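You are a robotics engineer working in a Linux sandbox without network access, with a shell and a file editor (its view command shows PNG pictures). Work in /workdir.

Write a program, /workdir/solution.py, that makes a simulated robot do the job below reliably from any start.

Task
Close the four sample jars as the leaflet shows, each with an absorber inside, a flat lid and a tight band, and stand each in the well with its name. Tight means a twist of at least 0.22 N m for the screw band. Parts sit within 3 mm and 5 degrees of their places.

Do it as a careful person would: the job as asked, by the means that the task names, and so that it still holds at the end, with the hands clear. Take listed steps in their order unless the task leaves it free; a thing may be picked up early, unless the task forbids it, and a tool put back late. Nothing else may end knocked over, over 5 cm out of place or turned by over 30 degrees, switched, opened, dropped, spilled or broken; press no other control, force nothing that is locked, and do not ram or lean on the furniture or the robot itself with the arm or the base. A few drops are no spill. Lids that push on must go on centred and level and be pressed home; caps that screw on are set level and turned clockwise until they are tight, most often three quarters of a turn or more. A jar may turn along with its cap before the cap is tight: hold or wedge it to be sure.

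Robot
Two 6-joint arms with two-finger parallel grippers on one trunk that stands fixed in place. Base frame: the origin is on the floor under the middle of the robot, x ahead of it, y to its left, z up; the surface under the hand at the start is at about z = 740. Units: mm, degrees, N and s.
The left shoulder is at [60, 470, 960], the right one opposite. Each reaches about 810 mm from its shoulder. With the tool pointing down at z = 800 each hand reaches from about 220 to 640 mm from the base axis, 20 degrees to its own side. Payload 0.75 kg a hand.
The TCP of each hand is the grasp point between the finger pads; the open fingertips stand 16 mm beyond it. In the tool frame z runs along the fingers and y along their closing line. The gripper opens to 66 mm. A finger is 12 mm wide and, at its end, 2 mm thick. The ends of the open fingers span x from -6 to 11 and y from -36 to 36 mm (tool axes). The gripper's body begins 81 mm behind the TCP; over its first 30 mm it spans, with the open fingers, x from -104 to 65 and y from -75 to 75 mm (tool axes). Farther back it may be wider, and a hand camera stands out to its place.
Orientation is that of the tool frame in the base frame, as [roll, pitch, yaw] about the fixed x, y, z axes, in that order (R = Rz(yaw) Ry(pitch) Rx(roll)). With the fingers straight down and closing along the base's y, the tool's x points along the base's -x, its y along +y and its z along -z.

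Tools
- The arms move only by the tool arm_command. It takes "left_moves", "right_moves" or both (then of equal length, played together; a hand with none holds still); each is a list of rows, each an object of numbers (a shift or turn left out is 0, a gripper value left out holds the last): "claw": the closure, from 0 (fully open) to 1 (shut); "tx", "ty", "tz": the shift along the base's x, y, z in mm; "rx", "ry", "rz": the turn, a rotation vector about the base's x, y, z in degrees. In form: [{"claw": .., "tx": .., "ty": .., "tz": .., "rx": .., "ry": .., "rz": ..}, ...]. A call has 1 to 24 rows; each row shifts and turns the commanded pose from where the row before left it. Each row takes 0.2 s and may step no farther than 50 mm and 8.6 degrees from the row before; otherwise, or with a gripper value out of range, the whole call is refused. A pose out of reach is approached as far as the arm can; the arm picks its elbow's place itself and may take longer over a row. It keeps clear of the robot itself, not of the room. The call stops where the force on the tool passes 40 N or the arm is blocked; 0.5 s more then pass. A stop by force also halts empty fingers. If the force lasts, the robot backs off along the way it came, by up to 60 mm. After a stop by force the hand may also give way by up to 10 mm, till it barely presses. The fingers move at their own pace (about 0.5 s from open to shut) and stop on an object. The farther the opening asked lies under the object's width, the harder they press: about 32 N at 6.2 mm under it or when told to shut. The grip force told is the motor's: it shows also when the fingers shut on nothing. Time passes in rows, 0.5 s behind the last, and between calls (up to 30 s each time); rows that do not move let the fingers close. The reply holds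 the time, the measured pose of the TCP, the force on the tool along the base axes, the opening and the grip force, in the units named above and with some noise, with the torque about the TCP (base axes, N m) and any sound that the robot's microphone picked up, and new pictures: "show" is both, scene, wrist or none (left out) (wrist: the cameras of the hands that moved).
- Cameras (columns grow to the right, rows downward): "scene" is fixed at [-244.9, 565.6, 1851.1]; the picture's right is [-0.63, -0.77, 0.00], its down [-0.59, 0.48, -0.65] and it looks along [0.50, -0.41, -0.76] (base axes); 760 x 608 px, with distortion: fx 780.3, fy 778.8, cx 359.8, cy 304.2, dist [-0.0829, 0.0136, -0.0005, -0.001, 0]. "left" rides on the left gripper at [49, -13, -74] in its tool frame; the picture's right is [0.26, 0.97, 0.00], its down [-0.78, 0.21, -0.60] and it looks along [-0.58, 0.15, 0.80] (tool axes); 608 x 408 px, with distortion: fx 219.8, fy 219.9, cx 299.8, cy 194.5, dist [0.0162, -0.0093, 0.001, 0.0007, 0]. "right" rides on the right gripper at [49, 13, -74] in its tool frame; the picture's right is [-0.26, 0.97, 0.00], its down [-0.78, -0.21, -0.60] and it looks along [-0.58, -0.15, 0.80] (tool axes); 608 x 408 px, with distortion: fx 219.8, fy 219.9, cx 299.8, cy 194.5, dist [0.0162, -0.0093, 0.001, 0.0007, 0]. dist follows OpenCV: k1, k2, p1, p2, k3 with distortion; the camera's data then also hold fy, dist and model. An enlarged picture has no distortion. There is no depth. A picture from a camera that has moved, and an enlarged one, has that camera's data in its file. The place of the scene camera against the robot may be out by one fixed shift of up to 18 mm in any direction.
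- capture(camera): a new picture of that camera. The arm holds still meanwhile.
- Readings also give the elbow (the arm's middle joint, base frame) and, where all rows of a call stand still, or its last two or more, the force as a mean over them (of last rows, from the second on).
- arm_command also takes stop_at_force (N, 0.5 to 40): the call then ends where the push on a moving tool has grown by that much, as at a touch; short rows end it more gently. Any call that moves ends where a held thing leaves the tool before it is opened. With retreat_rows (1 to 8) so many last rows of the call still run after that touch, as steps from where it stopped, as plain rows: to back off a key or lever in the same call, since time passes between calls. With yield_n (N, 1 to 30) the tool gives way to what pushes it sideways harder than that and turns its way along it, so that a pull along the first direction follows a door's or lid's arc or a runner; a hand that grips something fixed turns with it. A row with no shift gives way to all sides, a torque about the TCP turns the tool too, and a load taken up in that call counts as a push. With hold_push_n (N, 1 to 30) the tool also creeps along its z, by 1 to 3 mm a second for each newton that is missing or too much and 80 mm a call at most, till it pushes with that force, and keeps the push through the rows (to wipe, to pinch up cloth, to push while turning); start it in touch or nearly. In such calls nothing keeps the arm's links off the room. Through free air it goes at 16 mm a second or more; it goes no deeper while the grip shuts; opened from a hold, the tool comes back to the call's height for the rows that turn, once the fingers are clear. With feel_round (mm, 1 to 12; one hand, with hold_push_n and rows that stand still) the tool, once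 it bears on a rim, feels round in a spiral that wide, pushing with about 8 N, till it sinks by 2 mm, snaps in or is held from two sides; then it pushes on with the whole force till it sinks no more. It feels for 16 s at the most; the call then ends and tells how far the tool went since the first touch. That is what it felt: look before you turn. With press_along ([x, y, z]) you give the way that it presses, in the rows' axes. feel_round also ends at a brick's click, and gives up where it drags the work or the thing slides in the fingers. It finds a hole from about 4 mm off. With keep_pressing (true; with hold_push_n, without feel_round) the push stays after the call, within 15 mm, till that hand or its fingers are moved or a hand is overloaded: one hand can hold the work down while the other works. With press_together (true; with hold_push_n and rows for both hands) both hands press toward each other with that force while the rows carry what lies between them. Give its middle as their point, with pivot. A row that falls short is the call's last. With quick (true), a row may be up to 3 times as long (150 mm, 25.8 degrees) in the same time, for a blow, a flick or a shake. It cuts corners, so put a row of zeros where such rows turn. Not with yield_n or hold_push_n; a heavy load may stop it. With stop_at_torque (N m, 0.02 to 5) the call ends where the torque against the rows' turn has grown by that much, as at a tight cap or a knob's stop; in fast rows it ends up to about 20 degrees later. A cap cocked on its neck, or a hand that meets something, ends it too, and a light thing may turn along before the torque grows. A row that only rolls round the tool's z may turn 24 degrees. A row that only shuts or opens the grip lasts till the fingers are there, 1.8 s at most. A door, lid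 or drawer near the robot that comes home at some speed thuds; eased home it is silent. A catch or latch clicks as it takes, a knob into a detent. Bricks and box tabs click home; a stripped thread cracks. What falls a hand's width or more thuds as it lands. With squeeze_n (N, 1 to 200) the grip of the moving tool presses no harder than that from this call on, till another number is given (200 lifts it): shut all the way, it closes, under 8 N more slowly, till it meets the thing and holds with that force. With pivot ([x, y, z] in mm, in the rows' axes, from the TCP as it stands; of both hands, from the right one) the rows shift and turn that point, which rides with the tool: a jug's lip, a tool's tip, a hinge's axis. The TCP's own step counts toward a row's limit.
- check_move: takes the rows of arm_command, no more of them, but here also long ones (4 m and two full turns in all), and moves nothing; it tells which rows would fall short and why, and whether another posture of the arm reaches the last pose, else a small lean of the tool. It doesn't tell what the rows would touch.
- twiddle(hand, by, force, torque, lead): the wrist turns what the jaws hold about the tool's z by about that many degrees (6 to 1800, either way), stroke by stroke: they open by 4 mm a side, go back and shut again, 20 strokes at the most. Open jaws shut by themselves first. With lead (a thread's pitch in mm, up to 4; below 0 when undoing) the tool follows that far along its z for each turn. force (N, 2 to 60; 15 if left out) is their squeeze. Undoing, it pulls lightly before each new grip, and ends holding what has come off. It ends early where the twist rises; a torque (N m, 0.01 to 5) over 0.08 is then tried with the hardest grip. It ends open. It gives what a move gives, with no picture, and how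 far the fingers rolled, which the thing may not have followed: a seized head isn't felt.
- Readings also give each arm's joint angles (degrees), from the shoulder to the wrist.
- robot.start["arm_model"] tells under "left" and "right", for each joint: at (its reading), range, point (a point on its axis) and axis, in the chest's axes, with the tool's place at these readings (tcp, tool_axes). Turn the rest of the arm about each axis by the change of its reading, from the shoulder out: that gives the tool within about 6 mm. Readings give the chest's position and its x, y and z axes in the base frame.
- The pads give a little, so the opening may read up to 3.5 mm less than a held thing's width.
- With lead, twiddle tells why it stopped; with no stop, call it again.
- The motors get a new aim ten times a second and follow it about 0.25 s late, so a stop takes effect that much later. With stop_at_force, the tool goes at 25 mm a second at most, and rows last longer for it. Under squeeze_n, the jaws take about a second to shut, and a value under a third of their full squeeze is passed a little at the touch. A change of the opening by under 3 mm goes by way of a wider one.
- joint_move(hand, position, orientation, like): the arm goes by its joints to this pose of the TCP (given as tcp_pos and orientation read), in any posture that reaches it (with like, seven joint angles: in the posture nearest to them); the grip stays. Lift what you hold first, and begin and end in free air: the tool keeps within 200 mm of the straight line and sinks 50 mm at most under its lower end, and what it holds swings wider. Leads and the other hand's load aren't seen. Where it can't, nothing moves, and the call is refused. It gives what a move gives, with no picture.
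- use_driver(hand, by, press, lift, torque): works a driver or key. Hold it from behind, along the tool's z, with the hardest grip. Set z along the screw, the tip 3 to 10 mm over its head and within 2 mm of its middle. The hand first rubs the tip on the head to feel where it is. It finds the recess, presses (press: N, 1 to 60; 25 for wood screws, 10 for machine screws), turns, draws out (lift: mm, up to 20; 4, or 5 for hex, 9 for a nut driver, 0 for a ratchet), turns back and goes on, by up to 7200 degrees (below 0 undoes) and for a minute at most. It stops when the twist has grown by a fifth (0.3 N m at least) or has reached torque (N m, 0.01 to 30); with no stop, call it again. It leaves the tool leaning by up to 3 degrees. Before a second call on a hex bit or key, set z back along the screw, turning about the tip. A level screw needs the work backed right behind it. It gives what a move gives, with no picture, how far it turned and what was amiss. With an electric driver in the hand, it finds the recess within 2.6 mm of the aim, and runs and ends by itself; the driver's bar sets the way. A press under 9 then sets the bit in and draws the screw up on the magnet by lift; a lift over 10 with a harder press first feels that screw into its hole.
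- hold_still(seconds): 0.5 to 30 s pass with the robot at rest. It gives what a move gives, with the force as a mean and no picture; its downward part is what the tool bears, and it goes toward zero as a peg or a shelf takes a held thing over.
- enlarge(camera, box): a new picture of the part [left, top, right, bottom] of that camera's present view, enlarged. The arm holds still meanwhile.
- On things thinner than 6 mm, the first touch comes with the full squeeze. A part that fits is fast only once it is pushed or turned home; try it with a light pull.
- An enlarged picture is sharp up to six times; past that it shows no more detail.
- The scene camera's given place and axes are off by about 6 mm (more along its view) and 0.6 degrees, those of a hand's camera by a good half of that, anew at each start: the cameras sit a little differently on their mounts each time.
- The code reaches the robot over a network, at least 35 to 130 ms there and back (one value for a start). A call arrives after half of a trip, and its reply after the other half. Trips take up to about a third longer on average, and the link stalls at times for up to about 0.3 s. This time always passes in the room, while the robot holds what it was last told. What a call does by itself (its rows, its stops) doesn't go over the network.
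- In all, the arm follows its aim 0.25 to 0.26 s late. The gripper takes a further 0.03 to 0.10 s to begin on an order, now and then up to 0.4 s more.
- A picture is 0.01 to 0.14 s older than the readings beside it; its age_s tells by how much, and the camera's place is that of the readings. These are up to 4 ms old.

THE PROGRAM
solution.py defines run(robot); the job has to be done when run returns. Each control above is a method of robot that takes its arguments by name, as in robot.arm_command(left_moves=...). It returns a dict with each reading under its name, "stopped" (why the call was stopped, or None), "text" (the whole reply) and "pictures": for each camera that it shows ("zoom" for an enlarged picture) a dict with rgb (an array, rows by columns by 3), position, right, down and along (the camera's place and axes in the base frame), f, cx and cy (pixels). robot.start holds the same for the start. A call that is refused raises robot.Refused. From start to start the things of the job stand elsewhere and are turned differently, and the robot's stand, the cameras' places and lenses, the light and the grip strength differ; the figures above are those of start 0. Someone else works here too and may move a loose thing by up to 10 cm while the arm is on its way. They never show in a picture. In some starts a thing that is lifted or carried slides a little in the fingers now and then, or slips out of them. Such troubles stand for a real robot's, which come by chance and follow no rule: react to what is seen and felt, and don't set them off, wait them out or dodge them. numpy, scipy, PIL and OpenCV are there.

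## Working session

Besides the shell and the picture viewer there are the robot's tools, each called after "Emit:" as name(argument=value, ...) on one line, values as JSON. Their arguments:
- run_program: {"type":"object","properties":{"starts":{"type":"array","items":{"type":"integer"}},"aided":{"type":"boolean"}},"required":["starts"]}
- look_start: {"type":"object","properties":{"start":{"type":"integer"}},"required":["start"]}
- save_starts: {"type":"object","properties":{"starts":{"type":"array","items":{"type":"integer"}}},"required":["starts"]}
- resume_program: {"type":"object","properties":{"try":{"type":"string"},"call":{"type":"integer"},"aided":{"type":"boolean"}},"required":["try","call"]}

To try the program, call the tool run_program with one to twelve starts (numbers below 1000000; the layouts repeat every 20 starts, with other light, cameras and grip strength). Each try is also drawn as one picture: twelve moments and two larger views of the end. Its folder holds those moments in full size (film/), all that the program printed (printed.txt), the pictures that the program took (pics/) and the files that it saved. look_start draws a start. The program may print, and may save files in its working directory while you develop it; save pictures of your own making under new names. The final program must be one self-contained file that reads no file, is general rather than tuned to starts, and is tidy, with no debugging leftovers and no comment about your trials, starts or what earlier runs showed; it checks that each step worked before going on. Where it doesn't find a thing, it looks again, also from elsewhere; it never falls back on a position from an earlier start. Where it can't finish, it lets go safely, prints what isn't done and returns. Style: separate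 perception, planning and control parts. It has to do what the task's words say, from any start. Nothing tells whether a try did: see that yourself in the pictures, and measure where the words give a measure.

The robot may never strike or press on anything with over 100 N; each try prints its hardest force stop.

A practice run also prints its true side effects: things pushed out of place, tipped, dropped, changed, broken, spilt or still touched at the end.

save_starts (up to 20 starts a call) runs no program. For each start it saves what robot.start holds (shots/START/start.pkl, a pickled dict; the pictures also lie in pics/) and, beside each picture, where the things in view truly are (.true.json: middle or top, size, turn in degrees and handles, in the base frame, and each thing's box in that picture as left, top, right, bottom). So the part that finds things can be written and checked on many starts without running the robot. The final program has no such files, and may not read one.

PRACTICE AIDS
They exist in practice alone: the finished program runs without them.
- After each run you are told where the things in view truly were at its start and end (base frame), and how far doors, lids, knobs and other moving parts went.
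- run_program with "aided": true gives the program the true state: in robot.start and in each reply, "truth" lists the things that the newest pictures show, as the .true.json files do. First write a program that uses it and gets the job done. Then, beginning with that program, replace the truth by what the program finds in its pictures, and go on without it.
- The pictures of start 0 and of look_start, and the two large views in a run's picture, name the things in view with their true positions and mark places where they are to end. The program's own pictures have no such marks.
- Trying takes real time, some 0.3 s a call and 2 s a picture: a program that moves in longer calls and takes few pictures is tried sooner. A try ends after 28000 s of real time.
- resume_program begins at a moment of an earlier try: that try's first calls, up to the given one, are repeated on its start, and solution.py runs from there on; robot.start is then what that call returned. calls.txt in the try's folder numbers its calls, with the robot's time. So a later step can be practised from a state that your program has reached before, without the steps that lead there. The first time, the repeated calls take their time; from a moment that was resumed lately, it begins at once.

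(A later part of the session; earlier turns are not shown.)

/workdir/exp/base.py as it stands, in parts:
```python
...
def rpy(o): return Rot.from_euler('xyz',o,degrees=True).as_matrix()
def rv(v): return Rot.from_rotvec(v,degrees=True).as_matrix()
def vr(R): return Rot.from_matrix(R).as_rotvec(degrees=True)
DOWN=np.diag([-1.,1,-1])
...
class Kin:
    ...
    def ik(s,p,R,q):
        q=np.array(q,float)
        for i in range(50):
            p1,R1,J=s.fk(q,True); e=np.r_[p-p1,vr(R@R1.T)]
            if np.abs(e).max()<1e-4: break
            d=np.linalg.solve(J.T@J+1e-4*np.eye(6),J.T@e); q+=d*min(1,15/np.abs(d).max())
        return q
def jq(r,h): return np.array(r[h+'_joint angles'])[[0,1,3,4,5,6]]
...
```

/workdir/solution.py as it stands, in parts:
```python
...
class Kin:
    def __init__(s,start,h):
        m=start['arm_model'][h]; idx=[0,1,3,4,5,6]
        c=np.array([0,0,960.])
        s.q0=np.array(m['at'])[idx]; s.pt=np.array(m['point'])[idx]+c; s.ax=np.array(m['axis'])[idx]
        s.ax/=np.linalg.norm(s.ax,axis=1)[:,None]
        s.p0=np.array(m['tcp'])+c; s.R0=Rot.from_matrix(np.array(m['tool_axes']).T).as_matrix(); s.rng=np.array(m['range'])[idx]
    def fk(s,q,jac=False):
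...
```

```bash
cd /workdir; cat > tmp/an9.py <<'E'
exec(open('/workdir/tmp/an5.py').read().split("for run in")[0])
np.set_printoptions(precision=1)
for run,hs in (('006_start5',('left','right')),):
  L=pickle.load(open(f'runs/{run}/log.pkl','rb')); st=L[0][2]
  for h in hs:
    K=Kin(st,h); p=np.array(st[h+'_tcp_pos']);R=DOWN; t0=0
    print(h,st[h+'_orientation'],st['arm_model'][h]['at'])
    for n,k,r in L:
        if n!='arm_command': continue
        dt=r['t']-t0; t0=r['t']
        if h+'_moves' not in k: continue
        path=[(p,R)]
        for row in k[h+'_moves']:
            p=p+[row.get(a,0) for a in('tx','ty','tz')]; R=rv([row.get(a,0) for a in('rx','ry','rz')])@R; path.append((p,R))
        q=jq(r,h); qc=K.ik(p,R,q); Rm=rpy(r[h+'_orientation']); qm=K.ik(np.array(r[h+'_tcp_pos']),Rm,q)
        vel=qc-K.ik(*path[-4],qc)
        print(len(path)-1,round(dt,1),'dp',r[h+'_tcp_pos']-p,'dr',vr(R.T@Rm),'lag',qc-qm,'dir',''.join('+' if v>.3 else '-' if v<-.3 else '0' for v in vel),q[2:5].round(),'F',r[h+'_ft_force'])
E
python tmp/an9.py | awk 'NR<16 || (NR>26 && NR<42)'
```

```text
left [-179.0, -1.8, -179.9] [-28.65, 2.45, 0.0, 93.33, 0.0, 86.3, -28.62]
6 1.8 dp [1.3 3.8 0.2] dr [ 0.3  2.3 -0.1] lag [ 1.3 -1.8  1.5 -0.4 -2.   1.3] dir +-+0-+ [121.   0.  80.] F [11.2, -0.1, 5.4]
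13 3.2 dp [-3.   2.4 -3.1] dr [ 0.   1.8 -0.1] lag [ 0.3 -0.5  0.5 -1.1 -1.5  0.4] dir ++-0++ [45. -0. 81.] F [-21.4, 20.5, -5.0]
11 2.8 dp [ -3.4   0.4 -11.5] dr [ 1.8  2.7 -0. ] lag [ -0.3  -1.3   1.   13.8  -2.2 -13.8] dir --++-- [118.  33.  10.] F [12.6, -9.5, -5.1]
9 2.4 dp [-1.5  3.1 -0.2] dr [ 1.1  1.4 -0.4] lag [-0.1 -0.7  1.2  0.6 -2.2 -0.5] dir ++--+- [53. -1. 92.] F [-17.4, 18.6, -7.5]
11 2.8 dp [ -3.5   2.1 -19.3] dr [0.8 3.7 0.2] lag [ 0.  -2.4  1.3  0.4 -2.7  0. ] dir -0++-+ [86. 12. 38.] F [16.4, -10.9, -2.7]
6 1.9 dp [-2.5  3.7 -2. ] dr [ 0.8  1.9 -0.1] lag [ 0.2 -0.6  0.8 -0.5 -2.2  0.3] dir ++--+0 [61. -2. 78.] F [-16.3, 16.9, -4.8]
8 2.2 dp [ -0.8   4.1 -16.7] dr [1.5 3.3 0.9] lag [ 0.1 -2.   1.3 -4.  -2.   4.1] dir +0+--+ [ 99. -53.  32.] F [9.7, -14.5, -4.6]
7 2.0 dp [-4.6  1.4 -3.2] dr [ 1.1  1.7 -0.2] lag [-0.3 -0.7  0.8  0.4 -2.1 -0.5] dir -+-++- [51.  2. 83.] F [-22.9, 15.7, -5.4]
11 2.8 dp [ -1.9   3.9 -18.2] dr [-1.3  2.9  0.7] lag [ 0.5 -1.7  0.2 -2.  -1.1  2. ] dir ++--++ [ 77. -18.  53.] F [9.6, -16.7, -0.3]
16 3.8 dp [-2.7  0.4 -1.9] dr [ 1.6  1.2 -0.1] lag [-0.4 -1.3  2.   0.7 -2.6 -0.5] dir -+--+- [49. -1. 89.] F [-20.6, 18.6, -5.4]
22 5.0 dp [-2.7  5.5 -3.7] dr [-0.4  1.1  0.1] lag [ 0.6  0.8 -1.9 -1.4  1.4  1.4] dir ++--++ [ 82. -38.  32.] F [-12.7, 13.7, 1.8]
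21 4.8 dp [ -4.7   4.8 -22.7] dr [ 3.4  2.  -0.2] lag [-0.1 -2.3 -0.5  0.5 -1.1 -0.4] dir +0--+- [76.  2. 74.] F [-0.7, 0.7, -8.1]
6 1.8 dp [-0.9  3.   0.6] dr [1.1 1.2 0.1] lag [-0.3  0.2  0.2  2.5 -1.1 -2.1] dir -+++-- [88. 13. 41.] F [4.4, -4.2, 5.3]
6 1.8 dp [-1.3  3.1 -3.4] dr [1.4 1.2 0.4] lag [-0.1 -1.   1.3  0.7 -2.   0.2] dir 0+--++ [44. -1. 85.] F [-23.6, 18.4, -5.6]
7 1.9 dp [0.7 1.9 3.8] dr [ 0.1  0.9 -0.2] lag [-0.5 -0.6  1.3  0.  -1.5 -0.3] dir --+0-- [122.   0.  80.] F [10.4, 0.4, 3.7]
14 3.4 dp [-0.9 -3.2 -2.6] dr [ 0.5  0.5 -0.3] lag [ 0.2  0.3 -1.  -0.1 -0.   0.4] dir ++-0++ [42. -1. 86.] F [-16.7, -21.9, -5.7]
7 2.1 dp [ -1.7  -2.3 -19.2] dr [ 0.9  2.  -0.6] lag [ 0.  -1.6 -0.5 -0.3 -0.1  0.2] dir +-+--0 [ 84. -24.  46.] F [10.3, 15.5, -0.3]
7 3.8 dp [-3.2 -1.  -1.9] dr [ 0.3  0.3 -0.3] lag [-0.2  0.5 -1.2  0.1  0.3  0.1] dir -+-++0 [50.  1. 84.] F [-10.5, -8.9, -2.5]
20 4.6 dp [ -5.8  -4.5 -24.4] dr [-3.3 -0.6 -0.9] lag [-0.1 -2.   0.1 -1.6 -1.3  1.5] dir 00+--- [ 72. -34.  39.] F [9.6, 17.0, -4.6]
10 3.1 dp [-3.3 -1.4 -1.4] dr [-0.7  0.2 -0.6] lag [-0.1  0.3 -0.8 -0.4 -0.2  0.5] dir -+-+++ [43. -2. 86.] F [-17.3, -19.6, -5.8]
6 1.8 dp [ -4.6  -2.6 -16.3] dr [-2.6  0.4  0.3] lag [ 0.1 -1.2 -0.2 -0.3 -1.3  0.1] dir -+0+-- [55. 13. 59.] F [16.6, 11.5, 3.1]
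6 2.5 dp [-2.4 -3.2 -1.2] dr [-1.4 -0.2 -0.2] lag [ 0.2 -0.1  0.1 -0.6 -1.2  0.4] dir ++--++ [44. -3. 86.] F [1.1, 1.0, 3.1]
9 2.4 dp [ -2.7  -3.3 -21.2] dr [-1.6  2.  -0.9] lag [ 0.2 -1.7 -0.6 -0.9 -0.1  1.1] dir +-+--+ [ 65. -11.  63.] F [13.5, 19.3, 0.0]
12 4.2 dp [-4.1 -2.9 -2.2] dr [ 0.5  0.1 -0.6] lag [-0.2  1.3 -2.7  0.2  1.   0.3] dir -+-+++ [42. -1. 88.] F [-17.8, -20.7, -5.9]
11 2.8 dp [ -3.3  -1.9 -20. ] dr [-1.1  2.   0.3] lag [ 0.1 -1.6 -0.4 -0.5 -0.4  0.5] dir -0++-- [67. 16. 50.] F [16.7, 13.0, 1.5]
8 3.1 dp [-2.9 -3.5 -1.8] dr [-1.   0.2  0.1] lag [ 0.2  0.5 -1.2 -0.5 -0.2  0.2] dir ++--+- [45.  3. 84.] F [-16.7, -20.5, -5.3]
14 3.4 dp [ -4.   -3.4 -24.2] dr [1.5 2.  0.3] lag [-0.  -1.6 -0.9  0.1 -0.   0.3] dir 0-++-+ [69. 24. 44.] F [14.6, 12.5, -1.6]
7 2.1 dp [-1.8 -4.5 -1.7] dr [ 0.3  0.2 -0.2] lag [ 0.1  1.1 -2.4  0.1  0.9  0.3] dir ++--++ [49. -3. 83.] F [-13.9, -18.7, -4.9]
10 2.6 dp [ -4.1  -3.8 -20.5] dr [-1.3  2.2 -0.2] lag [ 0.2 -1.7 -0.5 -0.9 -0.3  1.2] dir --++-- [83.  4. 41.] F [12.8, 13.4, -2.8]
```

```bash
cd /workdir; mkdir -p src; cat > src/a_geometry.py <<'E'
"""Close four sample jars as the leaflet shows and leave each in the well with its name.

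Parts of the program:
  geometry     poses and the arm's kinematic chain
  perception   finds things in pictures and fits their outlines
  calibration  learns each arm's joint offsets and camera mount from views of the holder
  planning     chooses grasps, viewpoints and a place for the holder
  control      moves an arm against its joint friction
  job          the leaflet's steps, each with its check

Units: mm, degrees, N. Poses are 4 x 4 matrices.
"""
import cv2
import numpy as np
from scipy.optimize import least_squares

# ======================================================================== geometry

UP = np.array([0.0, 0.0, 1.0])
HANDS = ("left", "right")


def norm(v):
    return float(np.linalg.norm(v))


def unit(v):
    return np.asarray(v, float) / max(norm(v), 1e-12)


def rot(vector):
    """Rotation matrix of a rotation vector."""
    return cv2.Rodrigues(np.radians(np.asarray(vector, float)))[0]


def rotvec(R):
    """Rotation vector of a rotation matrix (under a half turn)."""
    v = 0.5 * np.array([R[2, 1] - R[1, 2], R[0, 2] - R[2, 0], R[1, 0] - R[0, 1]])
    return unit(v) * np.degrees(np.arctan2(norm(v), 0.5 * (np.trace(R) - 1)))


def rot_z(angle):
    return rot([0, 0, angle])


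def rot_between(a, b):
    """The smallest rotation that takes direction a to direction b."""
    return rot(unit(np.cross(a, b)) * angle_between(a, b))


def angle_between(a, b):
    return float(np.degrees(np.arctan2(norm(np.cross(a, b)), np.dot(a, b))))


def angle_about(axis, a, b):
    """The turn about axis that takes a to b."""
    a, b = a - axis * (a @ axis), b - axis * (b @ axis)
    return float(np.degrees(np.arctan2(np.cross(a, b) @ axis, a @ b)))


def azimuth(v):
    return float(np.degrees(np.arctan2(v[1], v[0])))


def wrap(angle):
    return (angle + 180.0) % 360.0 - 180.0


def orthonormal(M):
    u, _, vt = np.linalg.svd(np.asarray(M, float))
    return u @ vt


def pose(position=(0, 0, 0), R=np.eye(3)):
    T = np.eye(4)
    T[:3, :3], T[:3, 3] = R, position
    return T


def inv(T):
    return pose(-T[:3, :3].T @ T[:3, 3], T[:3, :3].T)


def apply(T, points):
    return np.asarray(points, float) @ T[:3, :3].T + T[:3, 3]


def shifted(T, shift):
    return pose(T[:3, 3] + shift, T[:3, :3])


def from_rpy(angles):
    return rot_z(angles[2]) @ rot([0, angles[1], 0]) @ rot([angles[0], 0, 0])


def to_rpy(R):
    return np.degrees([np.arctan2(R[2, 1], R[2, 2]), -np.arcsin(R[2, 0]), np.arctan2(R[1, 0], R[0, 0])])


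def tool_axes(heading, lean=0.0):
    """Fingers down, then leant so that they point toward heading; the closing line stays level."""
    return rot_z(heading) @ rot([0, -lean, 0]) @ np.diag([-1.0, 1.0, -1.0])


class Chain:
    """The six turning joints of one arm, as the robot describes them."""

    JOINTS = [0, 1, 3, 4, 5, 6]

    def __init__(self, start, hand):
        model = start["arm_model"][hand]
        chest = pose(start["chest position"], orthonormal(np.transpose(start["chest axes"])))
        self.home = np.array(model["at"])[self.JOINTS]
        self.limits = np.array(model["range"])[self.JOINTS]
        self.points = apply(chest, model["point"])[self.JOINTS]
        self.axes = np.array([unit(chest[:3, :3] @ a) for a in np.array(model["axis"])[self.JOINTS]])
        self.tool = chest @ pose(model["tcp"], orthonormal(np.transpose(model["tool_axes"])))
        self.shoulder, self.elbow, self.wrist = self.points[[1, 2, 4]]
        self.wrist_in_tool = apply(inv(self.tool), self.wrist)
        self.upper, self.fore = norm(self.elbow - self.shoulder), norm(self.wrist - self.elbow)

    def link(self, joint, turn):
        R = rot(self.axes[joint] * turn)
        return pose(self.points[joint] - R @ self.points[joint], R)

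    def forward(self, q):
        T = np.eye(4)
        for joint, turn in enumerate(q - self.home):
            T = T @ self.link(joint, turn)
        return T @ self.tool

    def span(self, T):
        """Distance from the shoulder to the wrist for the tool pose T."""
        return norm(apply(T, self.wrist_in_tool) - self.shoulder)

    def inverse(self, T):
        """Joint angles for T with the elbow up and the wrist bent down."""
        axes, d = self.axes, np.zeros(6)
        wrist = apply(T, self.wrist_in_tool) - self.shoulder
        d[0] = angle_about(axes[0], self.wrist - self.shoulder, wrist)
        bend = (wrist @ wrist - self.upper ** 2 - self.fore ** 2) / (2 * self.upper * self.fore)
        d[2] = np.degrees(np.arccos(np.clip(bend, -1, 1)))
        d[2] -= angle_about(axes[2], self.elbow - self.shoulder, self.wrist - self.elbow)
        d[1] = angle_about(axes[1], apply(self.link(2, d[2]), self.wrist) - self.shoulder,
                           rot(-axes[0] * d[0]) @ wrist)
        arm = rot(axes[0] * d[0]) @ rot(axes[1] * d[1]) @ rot(axes[2] * d[2])
        rest = arm.T @ T[:3, :3] @ self.tool[:3, :3].T
        along = self.tool[:3, 2]
        forearm = unit(self.wrist - self.elbow)
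        d[4] = angle_between(forearm, rest @ along) - angle_about(axes[4], forearm, along)
        d[3] = angle_about(axes[3], rot(axes[4] * d[4]) @ along, rest @ along)
        spin = (rot(axes[3] * d[3]) @ rot(axes[4] * d[4])).T @ rest
        d[5] = angle_about(axes[5], axes[4], spin @ axes[4])
        return wrap(self.home + d)
E
cat > src/e_control.py <<'E'


# ========================================================================= control

OPEN = 66.0


class Arm:
    """One arm. Poses given to it and told by it are true poses in the base frame."""

    def __init__(self, robot, hand, body):
        self.robot, self.hand, self.body, self.chain = robot, hand, body, body.chain
        # How far the aim must lead each joint to move it down (row 0) or up (row 1).
        self.lead = np.array([[-0.15, -1.5, -1.0, -0.3, -0.4, -0.2], [0.15, 0.7, 0.3, 0.3, 0.4, 0.2]])
        self.read(robot.start)
        self.aim = self.read_pose

    def read(self, reply):
        self.read_pose = pose(reply[self.hand + "_tcp_pos"], from_rpy(reply[self.hand + "_orientation"]))
        self.q = self.chain.inverse(self.read_pose)
        self.width = reply[self.hand + "_width"]
        self.force = np.array(reply[self.hand + "_ft_force"])
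        self.torque = np.array(reply[self.hand + "_ft_torque"])
        self.reply = reply

    @property
    def pose(self):
        return self.body.tool(self.q)

    def send(self, aims, width=None, rest=0, **options):
        """Play a list of aims (poses as read), then rest rows. False if the robot stopped early."""
        rows, last = [], self.aim
        for aim in aims:
            shift, turn = aim[:3, 3] - last[:3, 3], rotvec(aim[:3, :3] @ last[:3, :3].T)
            parts = int(max(norm(shift) / 48, norm(turn) / 8.4)) + 1
            step = np.r_[shift, turn] / parts
            rows += [dict(zip(("tx", "ty", "tz", "rx", "ry", "rz"), step.tolist())) for _ in range(parts)]
            last = aim
        rows += [{"tz": 0.0} for _ in range(rest)]
        if width is not None:
            rows[0]["claw"] = float(np.clip(1 - width / OPEN, 0, 1))
        for first in range(0, len(rows), 24):
            reply = self.robot.arm_command(**{self.hand + "_moves": rows[first:first + 24]}, **options)
            self.read(reply)
            if reply["stopped"]:
                self.aim = self.read_pose
                return False
        self.aim = last
        return True

    def follow(self, path, learn=True, rest=2, **options):
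        """Take the joints along path, with the aim leading each by its friction."""
        path = np.vstack([self.q, path])
        lead = np.clip(self.chain.inverse(self.aim) - self.q, *self.lead)
        aims, stands, way = [], self.q.copy(), np.zeros(6, int)
        for k in range(1, len(path)):
            ahead = path[min(k + 1, len(path) - 1)] - stands
            moves = np.abs(ahead) > 0.04
            way = np.where(moves, np.sign(ahead), way).astype(int)
            lead = np.where(way != 0, self.lead[(way > 0).astype(int), range(6)], lead)
            stands = np.where(moves, path[k], stands)
            aims.append(self.chain.forward(path[k] + lead))
        done = self.send(aims, rest=rest, **options)
        if done and learn:
            lag = self.chain.inverse(self.aim) - self.q
            recent = path[-1] - path[max(0, len(path) - 6)]
            for joint in np.flatnonzero(recent * way > 0.3):
                row = int(way[joint] > 0)
                self.lead[row, joint] += 0.6 * np.clip(lag[joint] - self.lead[row, joint], -0.8, 0.8)
        return done

    @staticmethod
    def eased(rows):
        """Fractions of the way for each row, slow at both ends."""
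        speeds = np.minimum(1.0, np.minimum(np.arange(1, rows + 3), np.arange(rows + 2, 0, -1)) / 3.0)
        return np.cumsum(speeds) / speeds.sum()

    def move(self, target, step=35.0, **options):
        """Go to target by the joints, about step mm a row."""
        goal = self.body.joints(target)
        rows = max(norm(target[:3, 3] - self.pose[:3, 3]) / step, np.abs(goal - self.q).max() / 7.0)
        return self.follow([self.q + f * (goal - self.q) for f in self.eased(int(rows) + 1)], **options)

    def slide(self, target, step=8.0, **options):
        """Go to target in a straight line, about step mm a row."""
        now = self.pose
        shift, turn = target[:3, 3] - now[:3, 3], rotvec(target[:3, :3] @ now[:3, :3].T)
        fractions = self.eased(int(max(norm(shift) / step, norm(turn) / 5.0)) + 1)
        return self.follow([self.body.joints(pose(now[:3, 3] + f * shift, rot(f * turn) @ now[:3, :3]))
                            for f in fractions], **options)

    def grip(self, width, **options):
        self.send([], width=width, rest=1, **options)
        return self.width
E
cat > exp/e4.py <<'E'
import pickle
np.set_printoptions(precision=2,suppress=True,linewidth=200)
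class B0:
    def __init__(s,st,h): s.chain=Chain(st,h)
    def tool(s,q): return s.chain.forward(q)
    def joints(s,T): return s.chain.inverse(T)
def run(robot):
    out=open('o.txt','w'); rng=np.random.default_rng(0); rec=[]
    for h,sg in(('left',1),('right',-1)):
        a=Arm(robot,h,B0(robot.start,h))
        def rep(tag,T):
            e=rot_z(-azimuth(T[:3,3]-a.chain.shoulder))@(a.pose[:3,3]-T[:3,3]); eq=a.q-a.body.joints(T)
            print(tag,'e',e,'eq',eq,'lag',a.chain.inverse(a.aim)-a.q,'F',a.force,a.reply['stopped'] or '',file=out); rec.append((h,tag,e,eq))
        T=pose([350,400*sg,1000],tool_axes(0)); r=robot.joint_move(hand=h,position=T[:3,3].tolist(),orientation=to_rpy(T[:3,:3]).tolist(),like=[0,0,0,90,0,90,0]); a.read(r); a.aim=T; rep('jm',T)
        for i in range(12):
            az=-sg*rng.uniform(0,50); d=rng.uniform(300,580); lean=0 if i%3 else rng.uniform(10,40); d+=200*np.sin(np.radians(lean))*.9
            T=pose(a.chain.shoulder+rot_z(az)@[d,0,-30],tool_axes(az+(rng.uniform(-60,60) if not lean else 0),lean))
            a.move(T); rep('move',T)
            T=shifted(T,[0,0,-45]); a.slide(T); rep('down',T)
            T=shifted(T,np.r_[rng.uniform(-4,4,2),-20]); a.slide(T,step=5); rep('down2',T)
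            a.slide(T); rep('fix',T)
            a.slide(T); rep('fix2',T)
            T=shifted(T,[0,0,60]); a.slide(T); rep('up',T)
        print(a.lead,file=out)
        a.move(pose([350,400*sg,1000],tool_axes(0)))
    for tag in('move','down','down2','fix','fix2','up'):
        r=[x for x in rec if x[1]==tag]
        print(tag,np.sqrt(np.mean([x[2]**2 for x in r],0)),np.sqrt(np.mean([x[3]**2 for x in r],0)))
E
cat src/a_geometry.py src/e_control.py exp/e4.py > solution.py
python - <<'E'
exec(open('/workdir/solution.py').read())
st=pickle.load(open('/workdir/shots/5/start.pkl','rb'))
for h in HANDS:
    c=Chain(st,h); e=[]
    for i in range(200):
        q=np.random.uniform([-60,0,30,-60,15,-170],[60,50,130,60,110,170]); T=c.forward(q); T2=c.forward(c.inverse(T)); e.append(np.r_[c.inverse(T)-q,T2[:3,3]-T[:3,3]])
    print(np.abs(e).max(0), c.wrist_in_tool,c.upper,c.fore)
E
```

```text
[0.03 0.09 0.19 0.23 0.1  0.23 0.44 0.44 0.44] [  -0.08    0.02 -199.73] 305.8826245473908 299.9687650406288
[0.02 0.05 0.1  0.3  0.09 0.29 0.37 0.41 0.38] [  -0.06    0.08 -199.71] 305.900637462559 300.00393330754855
```

Emit:
run_program(starts=[5])

```text
start 5: the program ran to its end; ended at 345 s after 148 calls; force stops 0; side effects: none; picture: runs/007_start5/film.png
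truly, at the start (base frame, mm): jar holder middle [536.0, 60.0, 753.0], turned -82.0 degrees; tomato jar middle [324.0, 123.0, 769.0], turned 172.0 degrees; flat lid middle [486.0, -136.0, 766.0], turned -90.0 degrees; spinach jar middle [399.0, 238.0, 769.0], turned 176.0 degrees; small absorber sachet middle [581.0, 386.0, 760.0], turned -100.0 degrees; flat lid middle [575.0, -136.0, 766.0], turned -90.0 degrees; pumpkin jar middle [655.0, 409.0, 769.0], turned -81.0 degrees; small absorber sachet middle [571.0, 331.0, 760.0], turned -100.0 degrees; flat lid middle [575.0, -225.0, 766.0], turned -90.0 degrees; beet jar middle [365.0, 442.0, 784.0], turned 47.0 degrees; small absorber sachet middle [561.0, 276.0, 760.0], turned -100.0 degrees; flat lid middle [575.0, -314.0, 766.0], turned -90.0 degrees; screw band middle [394.0, -409.0, 747.0], turned -101.0 degrees; screw band middle [342.0, -16.0, 747.0], turned 148.0 degrees; screw band middle [309.0, -214.0, 747.0], turned -8.0 degrees; screw band middle [399.0, -114.0, 762.0], turned 42.0 degrees
truly, at the end (base frame, mm): jar holder middle [536.0, 60.0, 753.0], turned -82.0 degrees; tomato jar middle [324.0, 123.0, 769.0], turned 172.0 degrees; small absorber sachet middle [590.0, 441.0, 760.0], turned -100.0 degrees; flat lid middle [486.0, -136.0, 766.0], turned -90.0 degrees; spinach jar middle [399.0, 238.0, 769.0], turned 176.0 degrees; small absorber sachet middle [581.0, 386.0, 760.0], turned -100.0 degrees; flat lid middle [575.0, -136.0, 766.0], turned -90.0 degrees; pumpkin jar middle [655.0, 409.0, 769.0], turned -81.0 degrees; small absorber sachet middle [571.0, 331.0, 760.0], turned -100.0 degrees; flat lid middle [575.0, -225.0, 766.0], turned -90.0 degrees; beet jar middle [365.0,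 442.0, 784.0], turned 47.0 degrees; small absorber sachet middle [561.0, 276.0, 760.0], turned -100.0 degrees; flat lid middle [575.0, -314.0, 766.0], turned -90.0 degrees; screw band middle [394.0, -409.0, 747.0], turned -101.0 degrees; screw band middle [342.0, -16.0, 747.0], turned 148.0 degrees; screw band middle [309.0, -214.0, 747.0], turned -8.0 degrees
move [1.29 1.37 3.06] [0.15 0.46 0.42 0.32 0.26 0.27]
down [1.33 1.02 3.16] [0.12 0.36 0.38 0.32 0.37 0.45]
down2 [0.52 0.8  0.95] [0.11 0.15 0.16 0.29 0.27 0.38]
fix [0.84 1.04 1.85] [0.08 0.13 0.24 0.42 0.26 0.41]
fix2 [0.96 0.64 1.22] [0.08 0.14 0.3  0.29 0.31 0.35]
up [1.11 1.15 4.98] [0.1  0.59 0.43 0.27 0.34 0.33]
```

```bash
cd /workdir; sed -n '1,44p;74,75p' runs/007_start5/o.txt | sed 's/  */ /g'; tail -2 runs/007_start5/o.txt
```

```text
jm e [ 1.09 1.46 -8. ] eq [-0.32 1.69 -0.16 0.1 0.19 -0.24] lag [ 0.32 -1.69 0.16 -0.1 -0.19 0.24] F [12.9 -2.5 4.5] 
move e [ 0.99 1.38 -4.4 ] eq [-0.07 0.74 -0.15 -0.27 -0.16 -0.26] lag [ 0.21 -0.05 -0.84 -0.05 -0.25 0.06] F [-10. 6.8 0.2] 
down e [-1.23 -0.35 -2.8 ] eq [0.03 0.35 0.05 0.09 0.14 0.11] lag [ 0.15 -0.1 0.26 0.18 -0.45 0.1 ] F [ 2.8 -1.6 5.6] 
down2 e [-0.42 1.32 -1.6 ] eq [-0.15 0.31 -0.16 -0.06 0.28 -0.25] lag [-0.01 -0.28 0.45 -0.27 -0.68 0.22] F [ 1.6 -1.8 5.2] 
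fix e [-1.16 -0.9 -2.9 ] eq [ 0.01 0.3 0.18 0.4 -0.15 -0.14] lag [ 0.17 -1.81 0.21 -0.13 -0.43 0.36] F [11.9 -6.7 -2.1] 
fix2 e [ 0.02 0.42 -0.7 ] eq [ 0. 0.28 -0.33 -0.13 0.48 0.05] lag [ 0.17 -1.97 -0.57 -0.2 -0.09 0.17] F [ 3.3 -1.4 -6.5] 
up e [-0.45 -1.28 -1. ] eq [ 0.15 0.29 -0.25 0.13 0.49 -0.08] lag [ 0.01 -2.14 -0.64 0.15 -0.1 0.05] F [ 0.1 1.2 -9. ] 
move e [-0.31 0.4 -1. ] eq [ 0.09 0.1 0.04 -0.28 0. 0.16] lag [ 0.09 -0.26 -0.76 -0.01 0.08 0.05] F [-12.7 13.5 -4. ] 
down e [-0.23 -0.52 -1.6 ] eq [ 0.01 0.03 0.28 0.19 -0.4 -0.06] lag [-0.17 -0.26 0.12 0.06 -0.18 0.03] F [ 2.2 -3.9 5.9] 
down2 e [-0.57 0.88 -1.8 ] eq [-0.01 0.12 0.18 -0.2 -0.2 0.08] lag [-0.15 -0.37 0.07 -0.09 -0.14 -0.1 ] F [ 2.1 -4.2 5.7] 
fix e [ 0.07 0.67 -0.6 ] eq [-0.02 0.1 -0.05 -0.1 -0.01 0.02] lag [-0.14 -2.14 -0.69 0.35 0.09 -0.05] F [-4. 4.5 -6.6] 
fix2 e [-1.56 0.73 -1.5 ] eq [-0.03 0.03 0.27 -0.1 -0.03 0.01] lag [-0.11 -2.07 -0.11 0.35 0.1 -0.04] F [ 12.4 -11.1 -0.8] 
up e [-0.71 0.45 -4.5 ] eq [-0.07 0.55 0.01 0.1 0.07 -0. ] lag [-0.05 -2.59 -0.74 0.16 0.01 -0.03] F [-0.6 0.4 -8.3] 
move e [ 0.99 -0.13 3.8 ] eq [ 0.29 -0.54 -0.2 -0.37 0.1 0.36] lag [-0.45 -1.84 0.35 0.08 -0.31 -0.23] F [ 9.6 -9.3 1. ] 
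down e [-0.11 1.29 0.9 ] eq [-0.26 -0.31 0.17 0.1 -0.21 0.09] lag [-0.08 -0.03 0.11 0.13 -0.06 -0.1 ] F [1.4 0.4 6.2] 
down2 e [-0.25 0.73 0.5 ] eq [ 0.14 -0.21 0.15 -0.45 -0.16 0.23] lag [-0.02 0.05 0.04 0.15 0.02 -0.3 ] F [ 2.8 -0.9 7.2] 
fix e [-0.04 0.65 -0.9 ] eq [-0.22 0.1 0.1 0.28 -0.26 -0.1 ] lag [-0.12 -0.14 -0.83 -0.05 0.3 0.09] F [-8.2 6.2 1.2] 
fix2 e [0.7 1.02 1.6 ] eq [-0.21 -0.28 -0.03 0.11 -0.03 -0.27] lag [ 0.24 -1.78 -0.7 -0.41 0.08 0.21] F [-0.9 0.8 -9.7] 
up e [0.71 1.16 1.9 ] eq [-0.15 -0.43 0.07 -0.05 -0.28 -0.52] lag [ 0.18 -1.64 -0.8 -0.25 0.33 0.44] F [-1.3 1.3 -9.9] 
move e [-1.82 3.33 -7.5 ] eq [-0.31 0.38 0.54 0.05 -0.18 0.31] lag [-0.02 -0.41 -1.31 0.02 0.12 -0.34] F [-23.1 3. -2.8] 
down e [-2.03 2.69 -2.8 ] eq [-0.22 0.18 0. -0.07 0.56 -0.26] lag [ 0.26 -0.44 0.1 -0.19 -0.52 0.05] F [ 5.7 -0.1 5.5] 
down2 e [-0.38 0.54 -0.6 ] eq [-0.02 0.1 -0.15 -0.07 0.29 -0.26] lag [ 0.06 -0.48 0.26 -0.15 -0.59 0.18] F [4.2 0.3 5.9] 
fix e [-0.22 -0.45 -1.1 ] eq [-0.06 0.12 -0.04 0.47 0.07 -0.4 ] lag [ 0.1 -1.92 0.24 -0.4 -0.55 0.48] F [14. -1.8 0. ] 
fix2 e [-0.4 0.03 -2.3 ] eq [-0.03 0.11 0.24 0.15 -0.31 -0.33] lag [ 0.07 -1.92 -0.04 -0.42 -0.17 0.41] F [16.3 -2.6 0.7] 
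up e [ -1.02 0.74 -11.8 ] eq [-0.04 0.86 0.48 -0.05 -0.5 -0.29] lag [ 0.08 -2.67 -1.57 -0.32 0.7 0.58] F [-2.9 0.4 -8.3] 
move e [-3.26 0.67 1.5 ] eq [-0.16 -0.84 0.71 0.13 -0.13 -0.17] lag [ 0. -1.45 -0.51 -0.08 0.63 0.45] F [15.1 -0.8 -1.2] 
down e [3.32 1.44 2.6 ] eq [-0.21 -0.4 -0.06 -0.01 -0.72 -0.17] lag [ 0.24 -0.05 -0.16 -0.38 0.24 0.56] F [3.1 0.2 6.6] 
down2 e [0.44 1.84 0.1 ] eq [-0.09 -0.1 0.12 -0.42 -0.32 0.41] lag [ 0.12 -0.11 -0.29 0.03 0.27 -0.01] F [0.7 0.2 5.8] 
fix e [2.67 0.79 2.9 ] eq [-0.08 0.02 -0.73 -0.04 0.62 -0.12] lag [ 0.12 -0.18 -0.63 0.09 -0.04 -0.09] F [-10. 0.8 -0.1] 
fix2 e [1.27 0.56 1.5 ] eq [-0.03 0.09 -0.5 -0.07 0.53 0.26] lag [ 0.06 -0.28 0.26 0.12 -0.39 0.14] F [3.5 0.4 6.5] 
up e [2.97 0.49 1. ] eq [-0.1 0.04 -0.26 0.09 -0.45 -0.3 ] lag [ 0.13 -1.85 -1.11 -0.03 0.65 0.17] F [-0.4 0.2 -8.5] 
move e [-0.38 2.22 -1.5 ] eq [-0.07 0.88 -1.45 -0.36 0.94 0.03] lag [ 0.11 -1.18 0.52 -0.05 -0.59 0.33] F [-20.8 8.7 -3.8] 
down e [ -2.68 1.53 -12.59] eq [-0.06 1.18 0.13 -0.19 0.11 0.02] lag [ 0.14 -3.07 0.03 0.22 -0.32 0.31] F [ 33.8 -12.2 1.9] 
down2 e [-0.7 1.05 -0.3 ] eq [-0.05 0.24 -0.4 -0.08 0.47 0.13] lag [-0.01 -2.6 0.54 0.11 -0.77 -0.27] F [16.1 -6.1 0.3] 
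fix e [-1.1 0.7 -5.3] eq [-0.02 0.19 0.64 -0.08 -0.53 -0.03] lag [ 0.1 -2.73 -0.2 0.11 -0.07 -0.11] F [ 30.9 -10. 0.3] 
fix2 e [-0.88 0.67 -2.3 ] eq [-0.05 -0.04 0.52 0.03 -0.34 -0.07] lag [ 0.13 -2.49 -1.15 0. 0.3 -0.04] F [-9. 3.2 -7.4] 
up e [-0.36 1.91 2. ] eq [-0.04 -0.97 1.52 -0.38 -0.9 0.28] lag [ 0.12 0.22 -2.25 -0.03 0.96 0.05] F [-26.6 8.7 -5.6] 
move e [-0.38 0.04 2.2 ] eq [ 0. -0.4 0.19 0.02 -0.14 0.3 ] lag [ 0.08 -2.08 -0.17 0.04 -0.14 -0.43] F [14.7 -9.4 0.6] 
down e [-0.16 -0.29 0.6 ] eq [-0.01 -0.2 0.22 0.21 -0.27 -0.33] lag [ 0.09 0.05 -0.31 -0.19 0.07 0.03] F [ 2.3 -2.8 6. ] 
down2 e [-0.25 0.61 -0.8 ] eq [-0.12 0.11 -0.03 0.18 0.07 -0.22] lag [ 0.05 -0.15 -0.19 -0.56 -0.12 0.59] F [ 0. -1.1 5.3] 
fix e [ 0.18 1.75 -0.2 ] eq [-0.11 -0.06 0.19 -0.34 -0.38 -0.02] lag [ 0.18 -2.19 -0.39 -0.03 0.28 0.39] F [12.1 -7.6 -5.4] 
fix2 e [1.13 1.06 1.2 ] eq [-0.13 -0.05 -0.14 0.04 -0.06 0.25] lag [ 0.21 -0.05 -1.32 0.02 0.69 0.12] F [-12.2 8.9 0.5] 
up e [0.96 0.95 3.1 ] eq [-0.06 -0.24 -0.23 -0.15 0.12 -0.23] lag [ 0.13 -2.01 -1.23 -0.22 0.54 -0.07] F [-0.3 1.6 -8.8] 
move e [0.91 0.44 1.3 ] eq [-0.06 -0.03 -0.22 0.07 0.03 -0.1 ] lag [-0.01 -0.09 -1.07 -0.08 0.56 0.47] F [-14.2 3.3 -2. ] 
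[[-0.17 -1.96 -1.16 -0.35 -0.28 -0.07]
 [ 0.04 -0.31 0.12 0.11 0.49 0.14]]
[[-0.12 -2.04 -0.85  0.02 -0.39 -0.38]
 [ 0.19 -0.33  0.12  0.72  0.22  0.14]]
```

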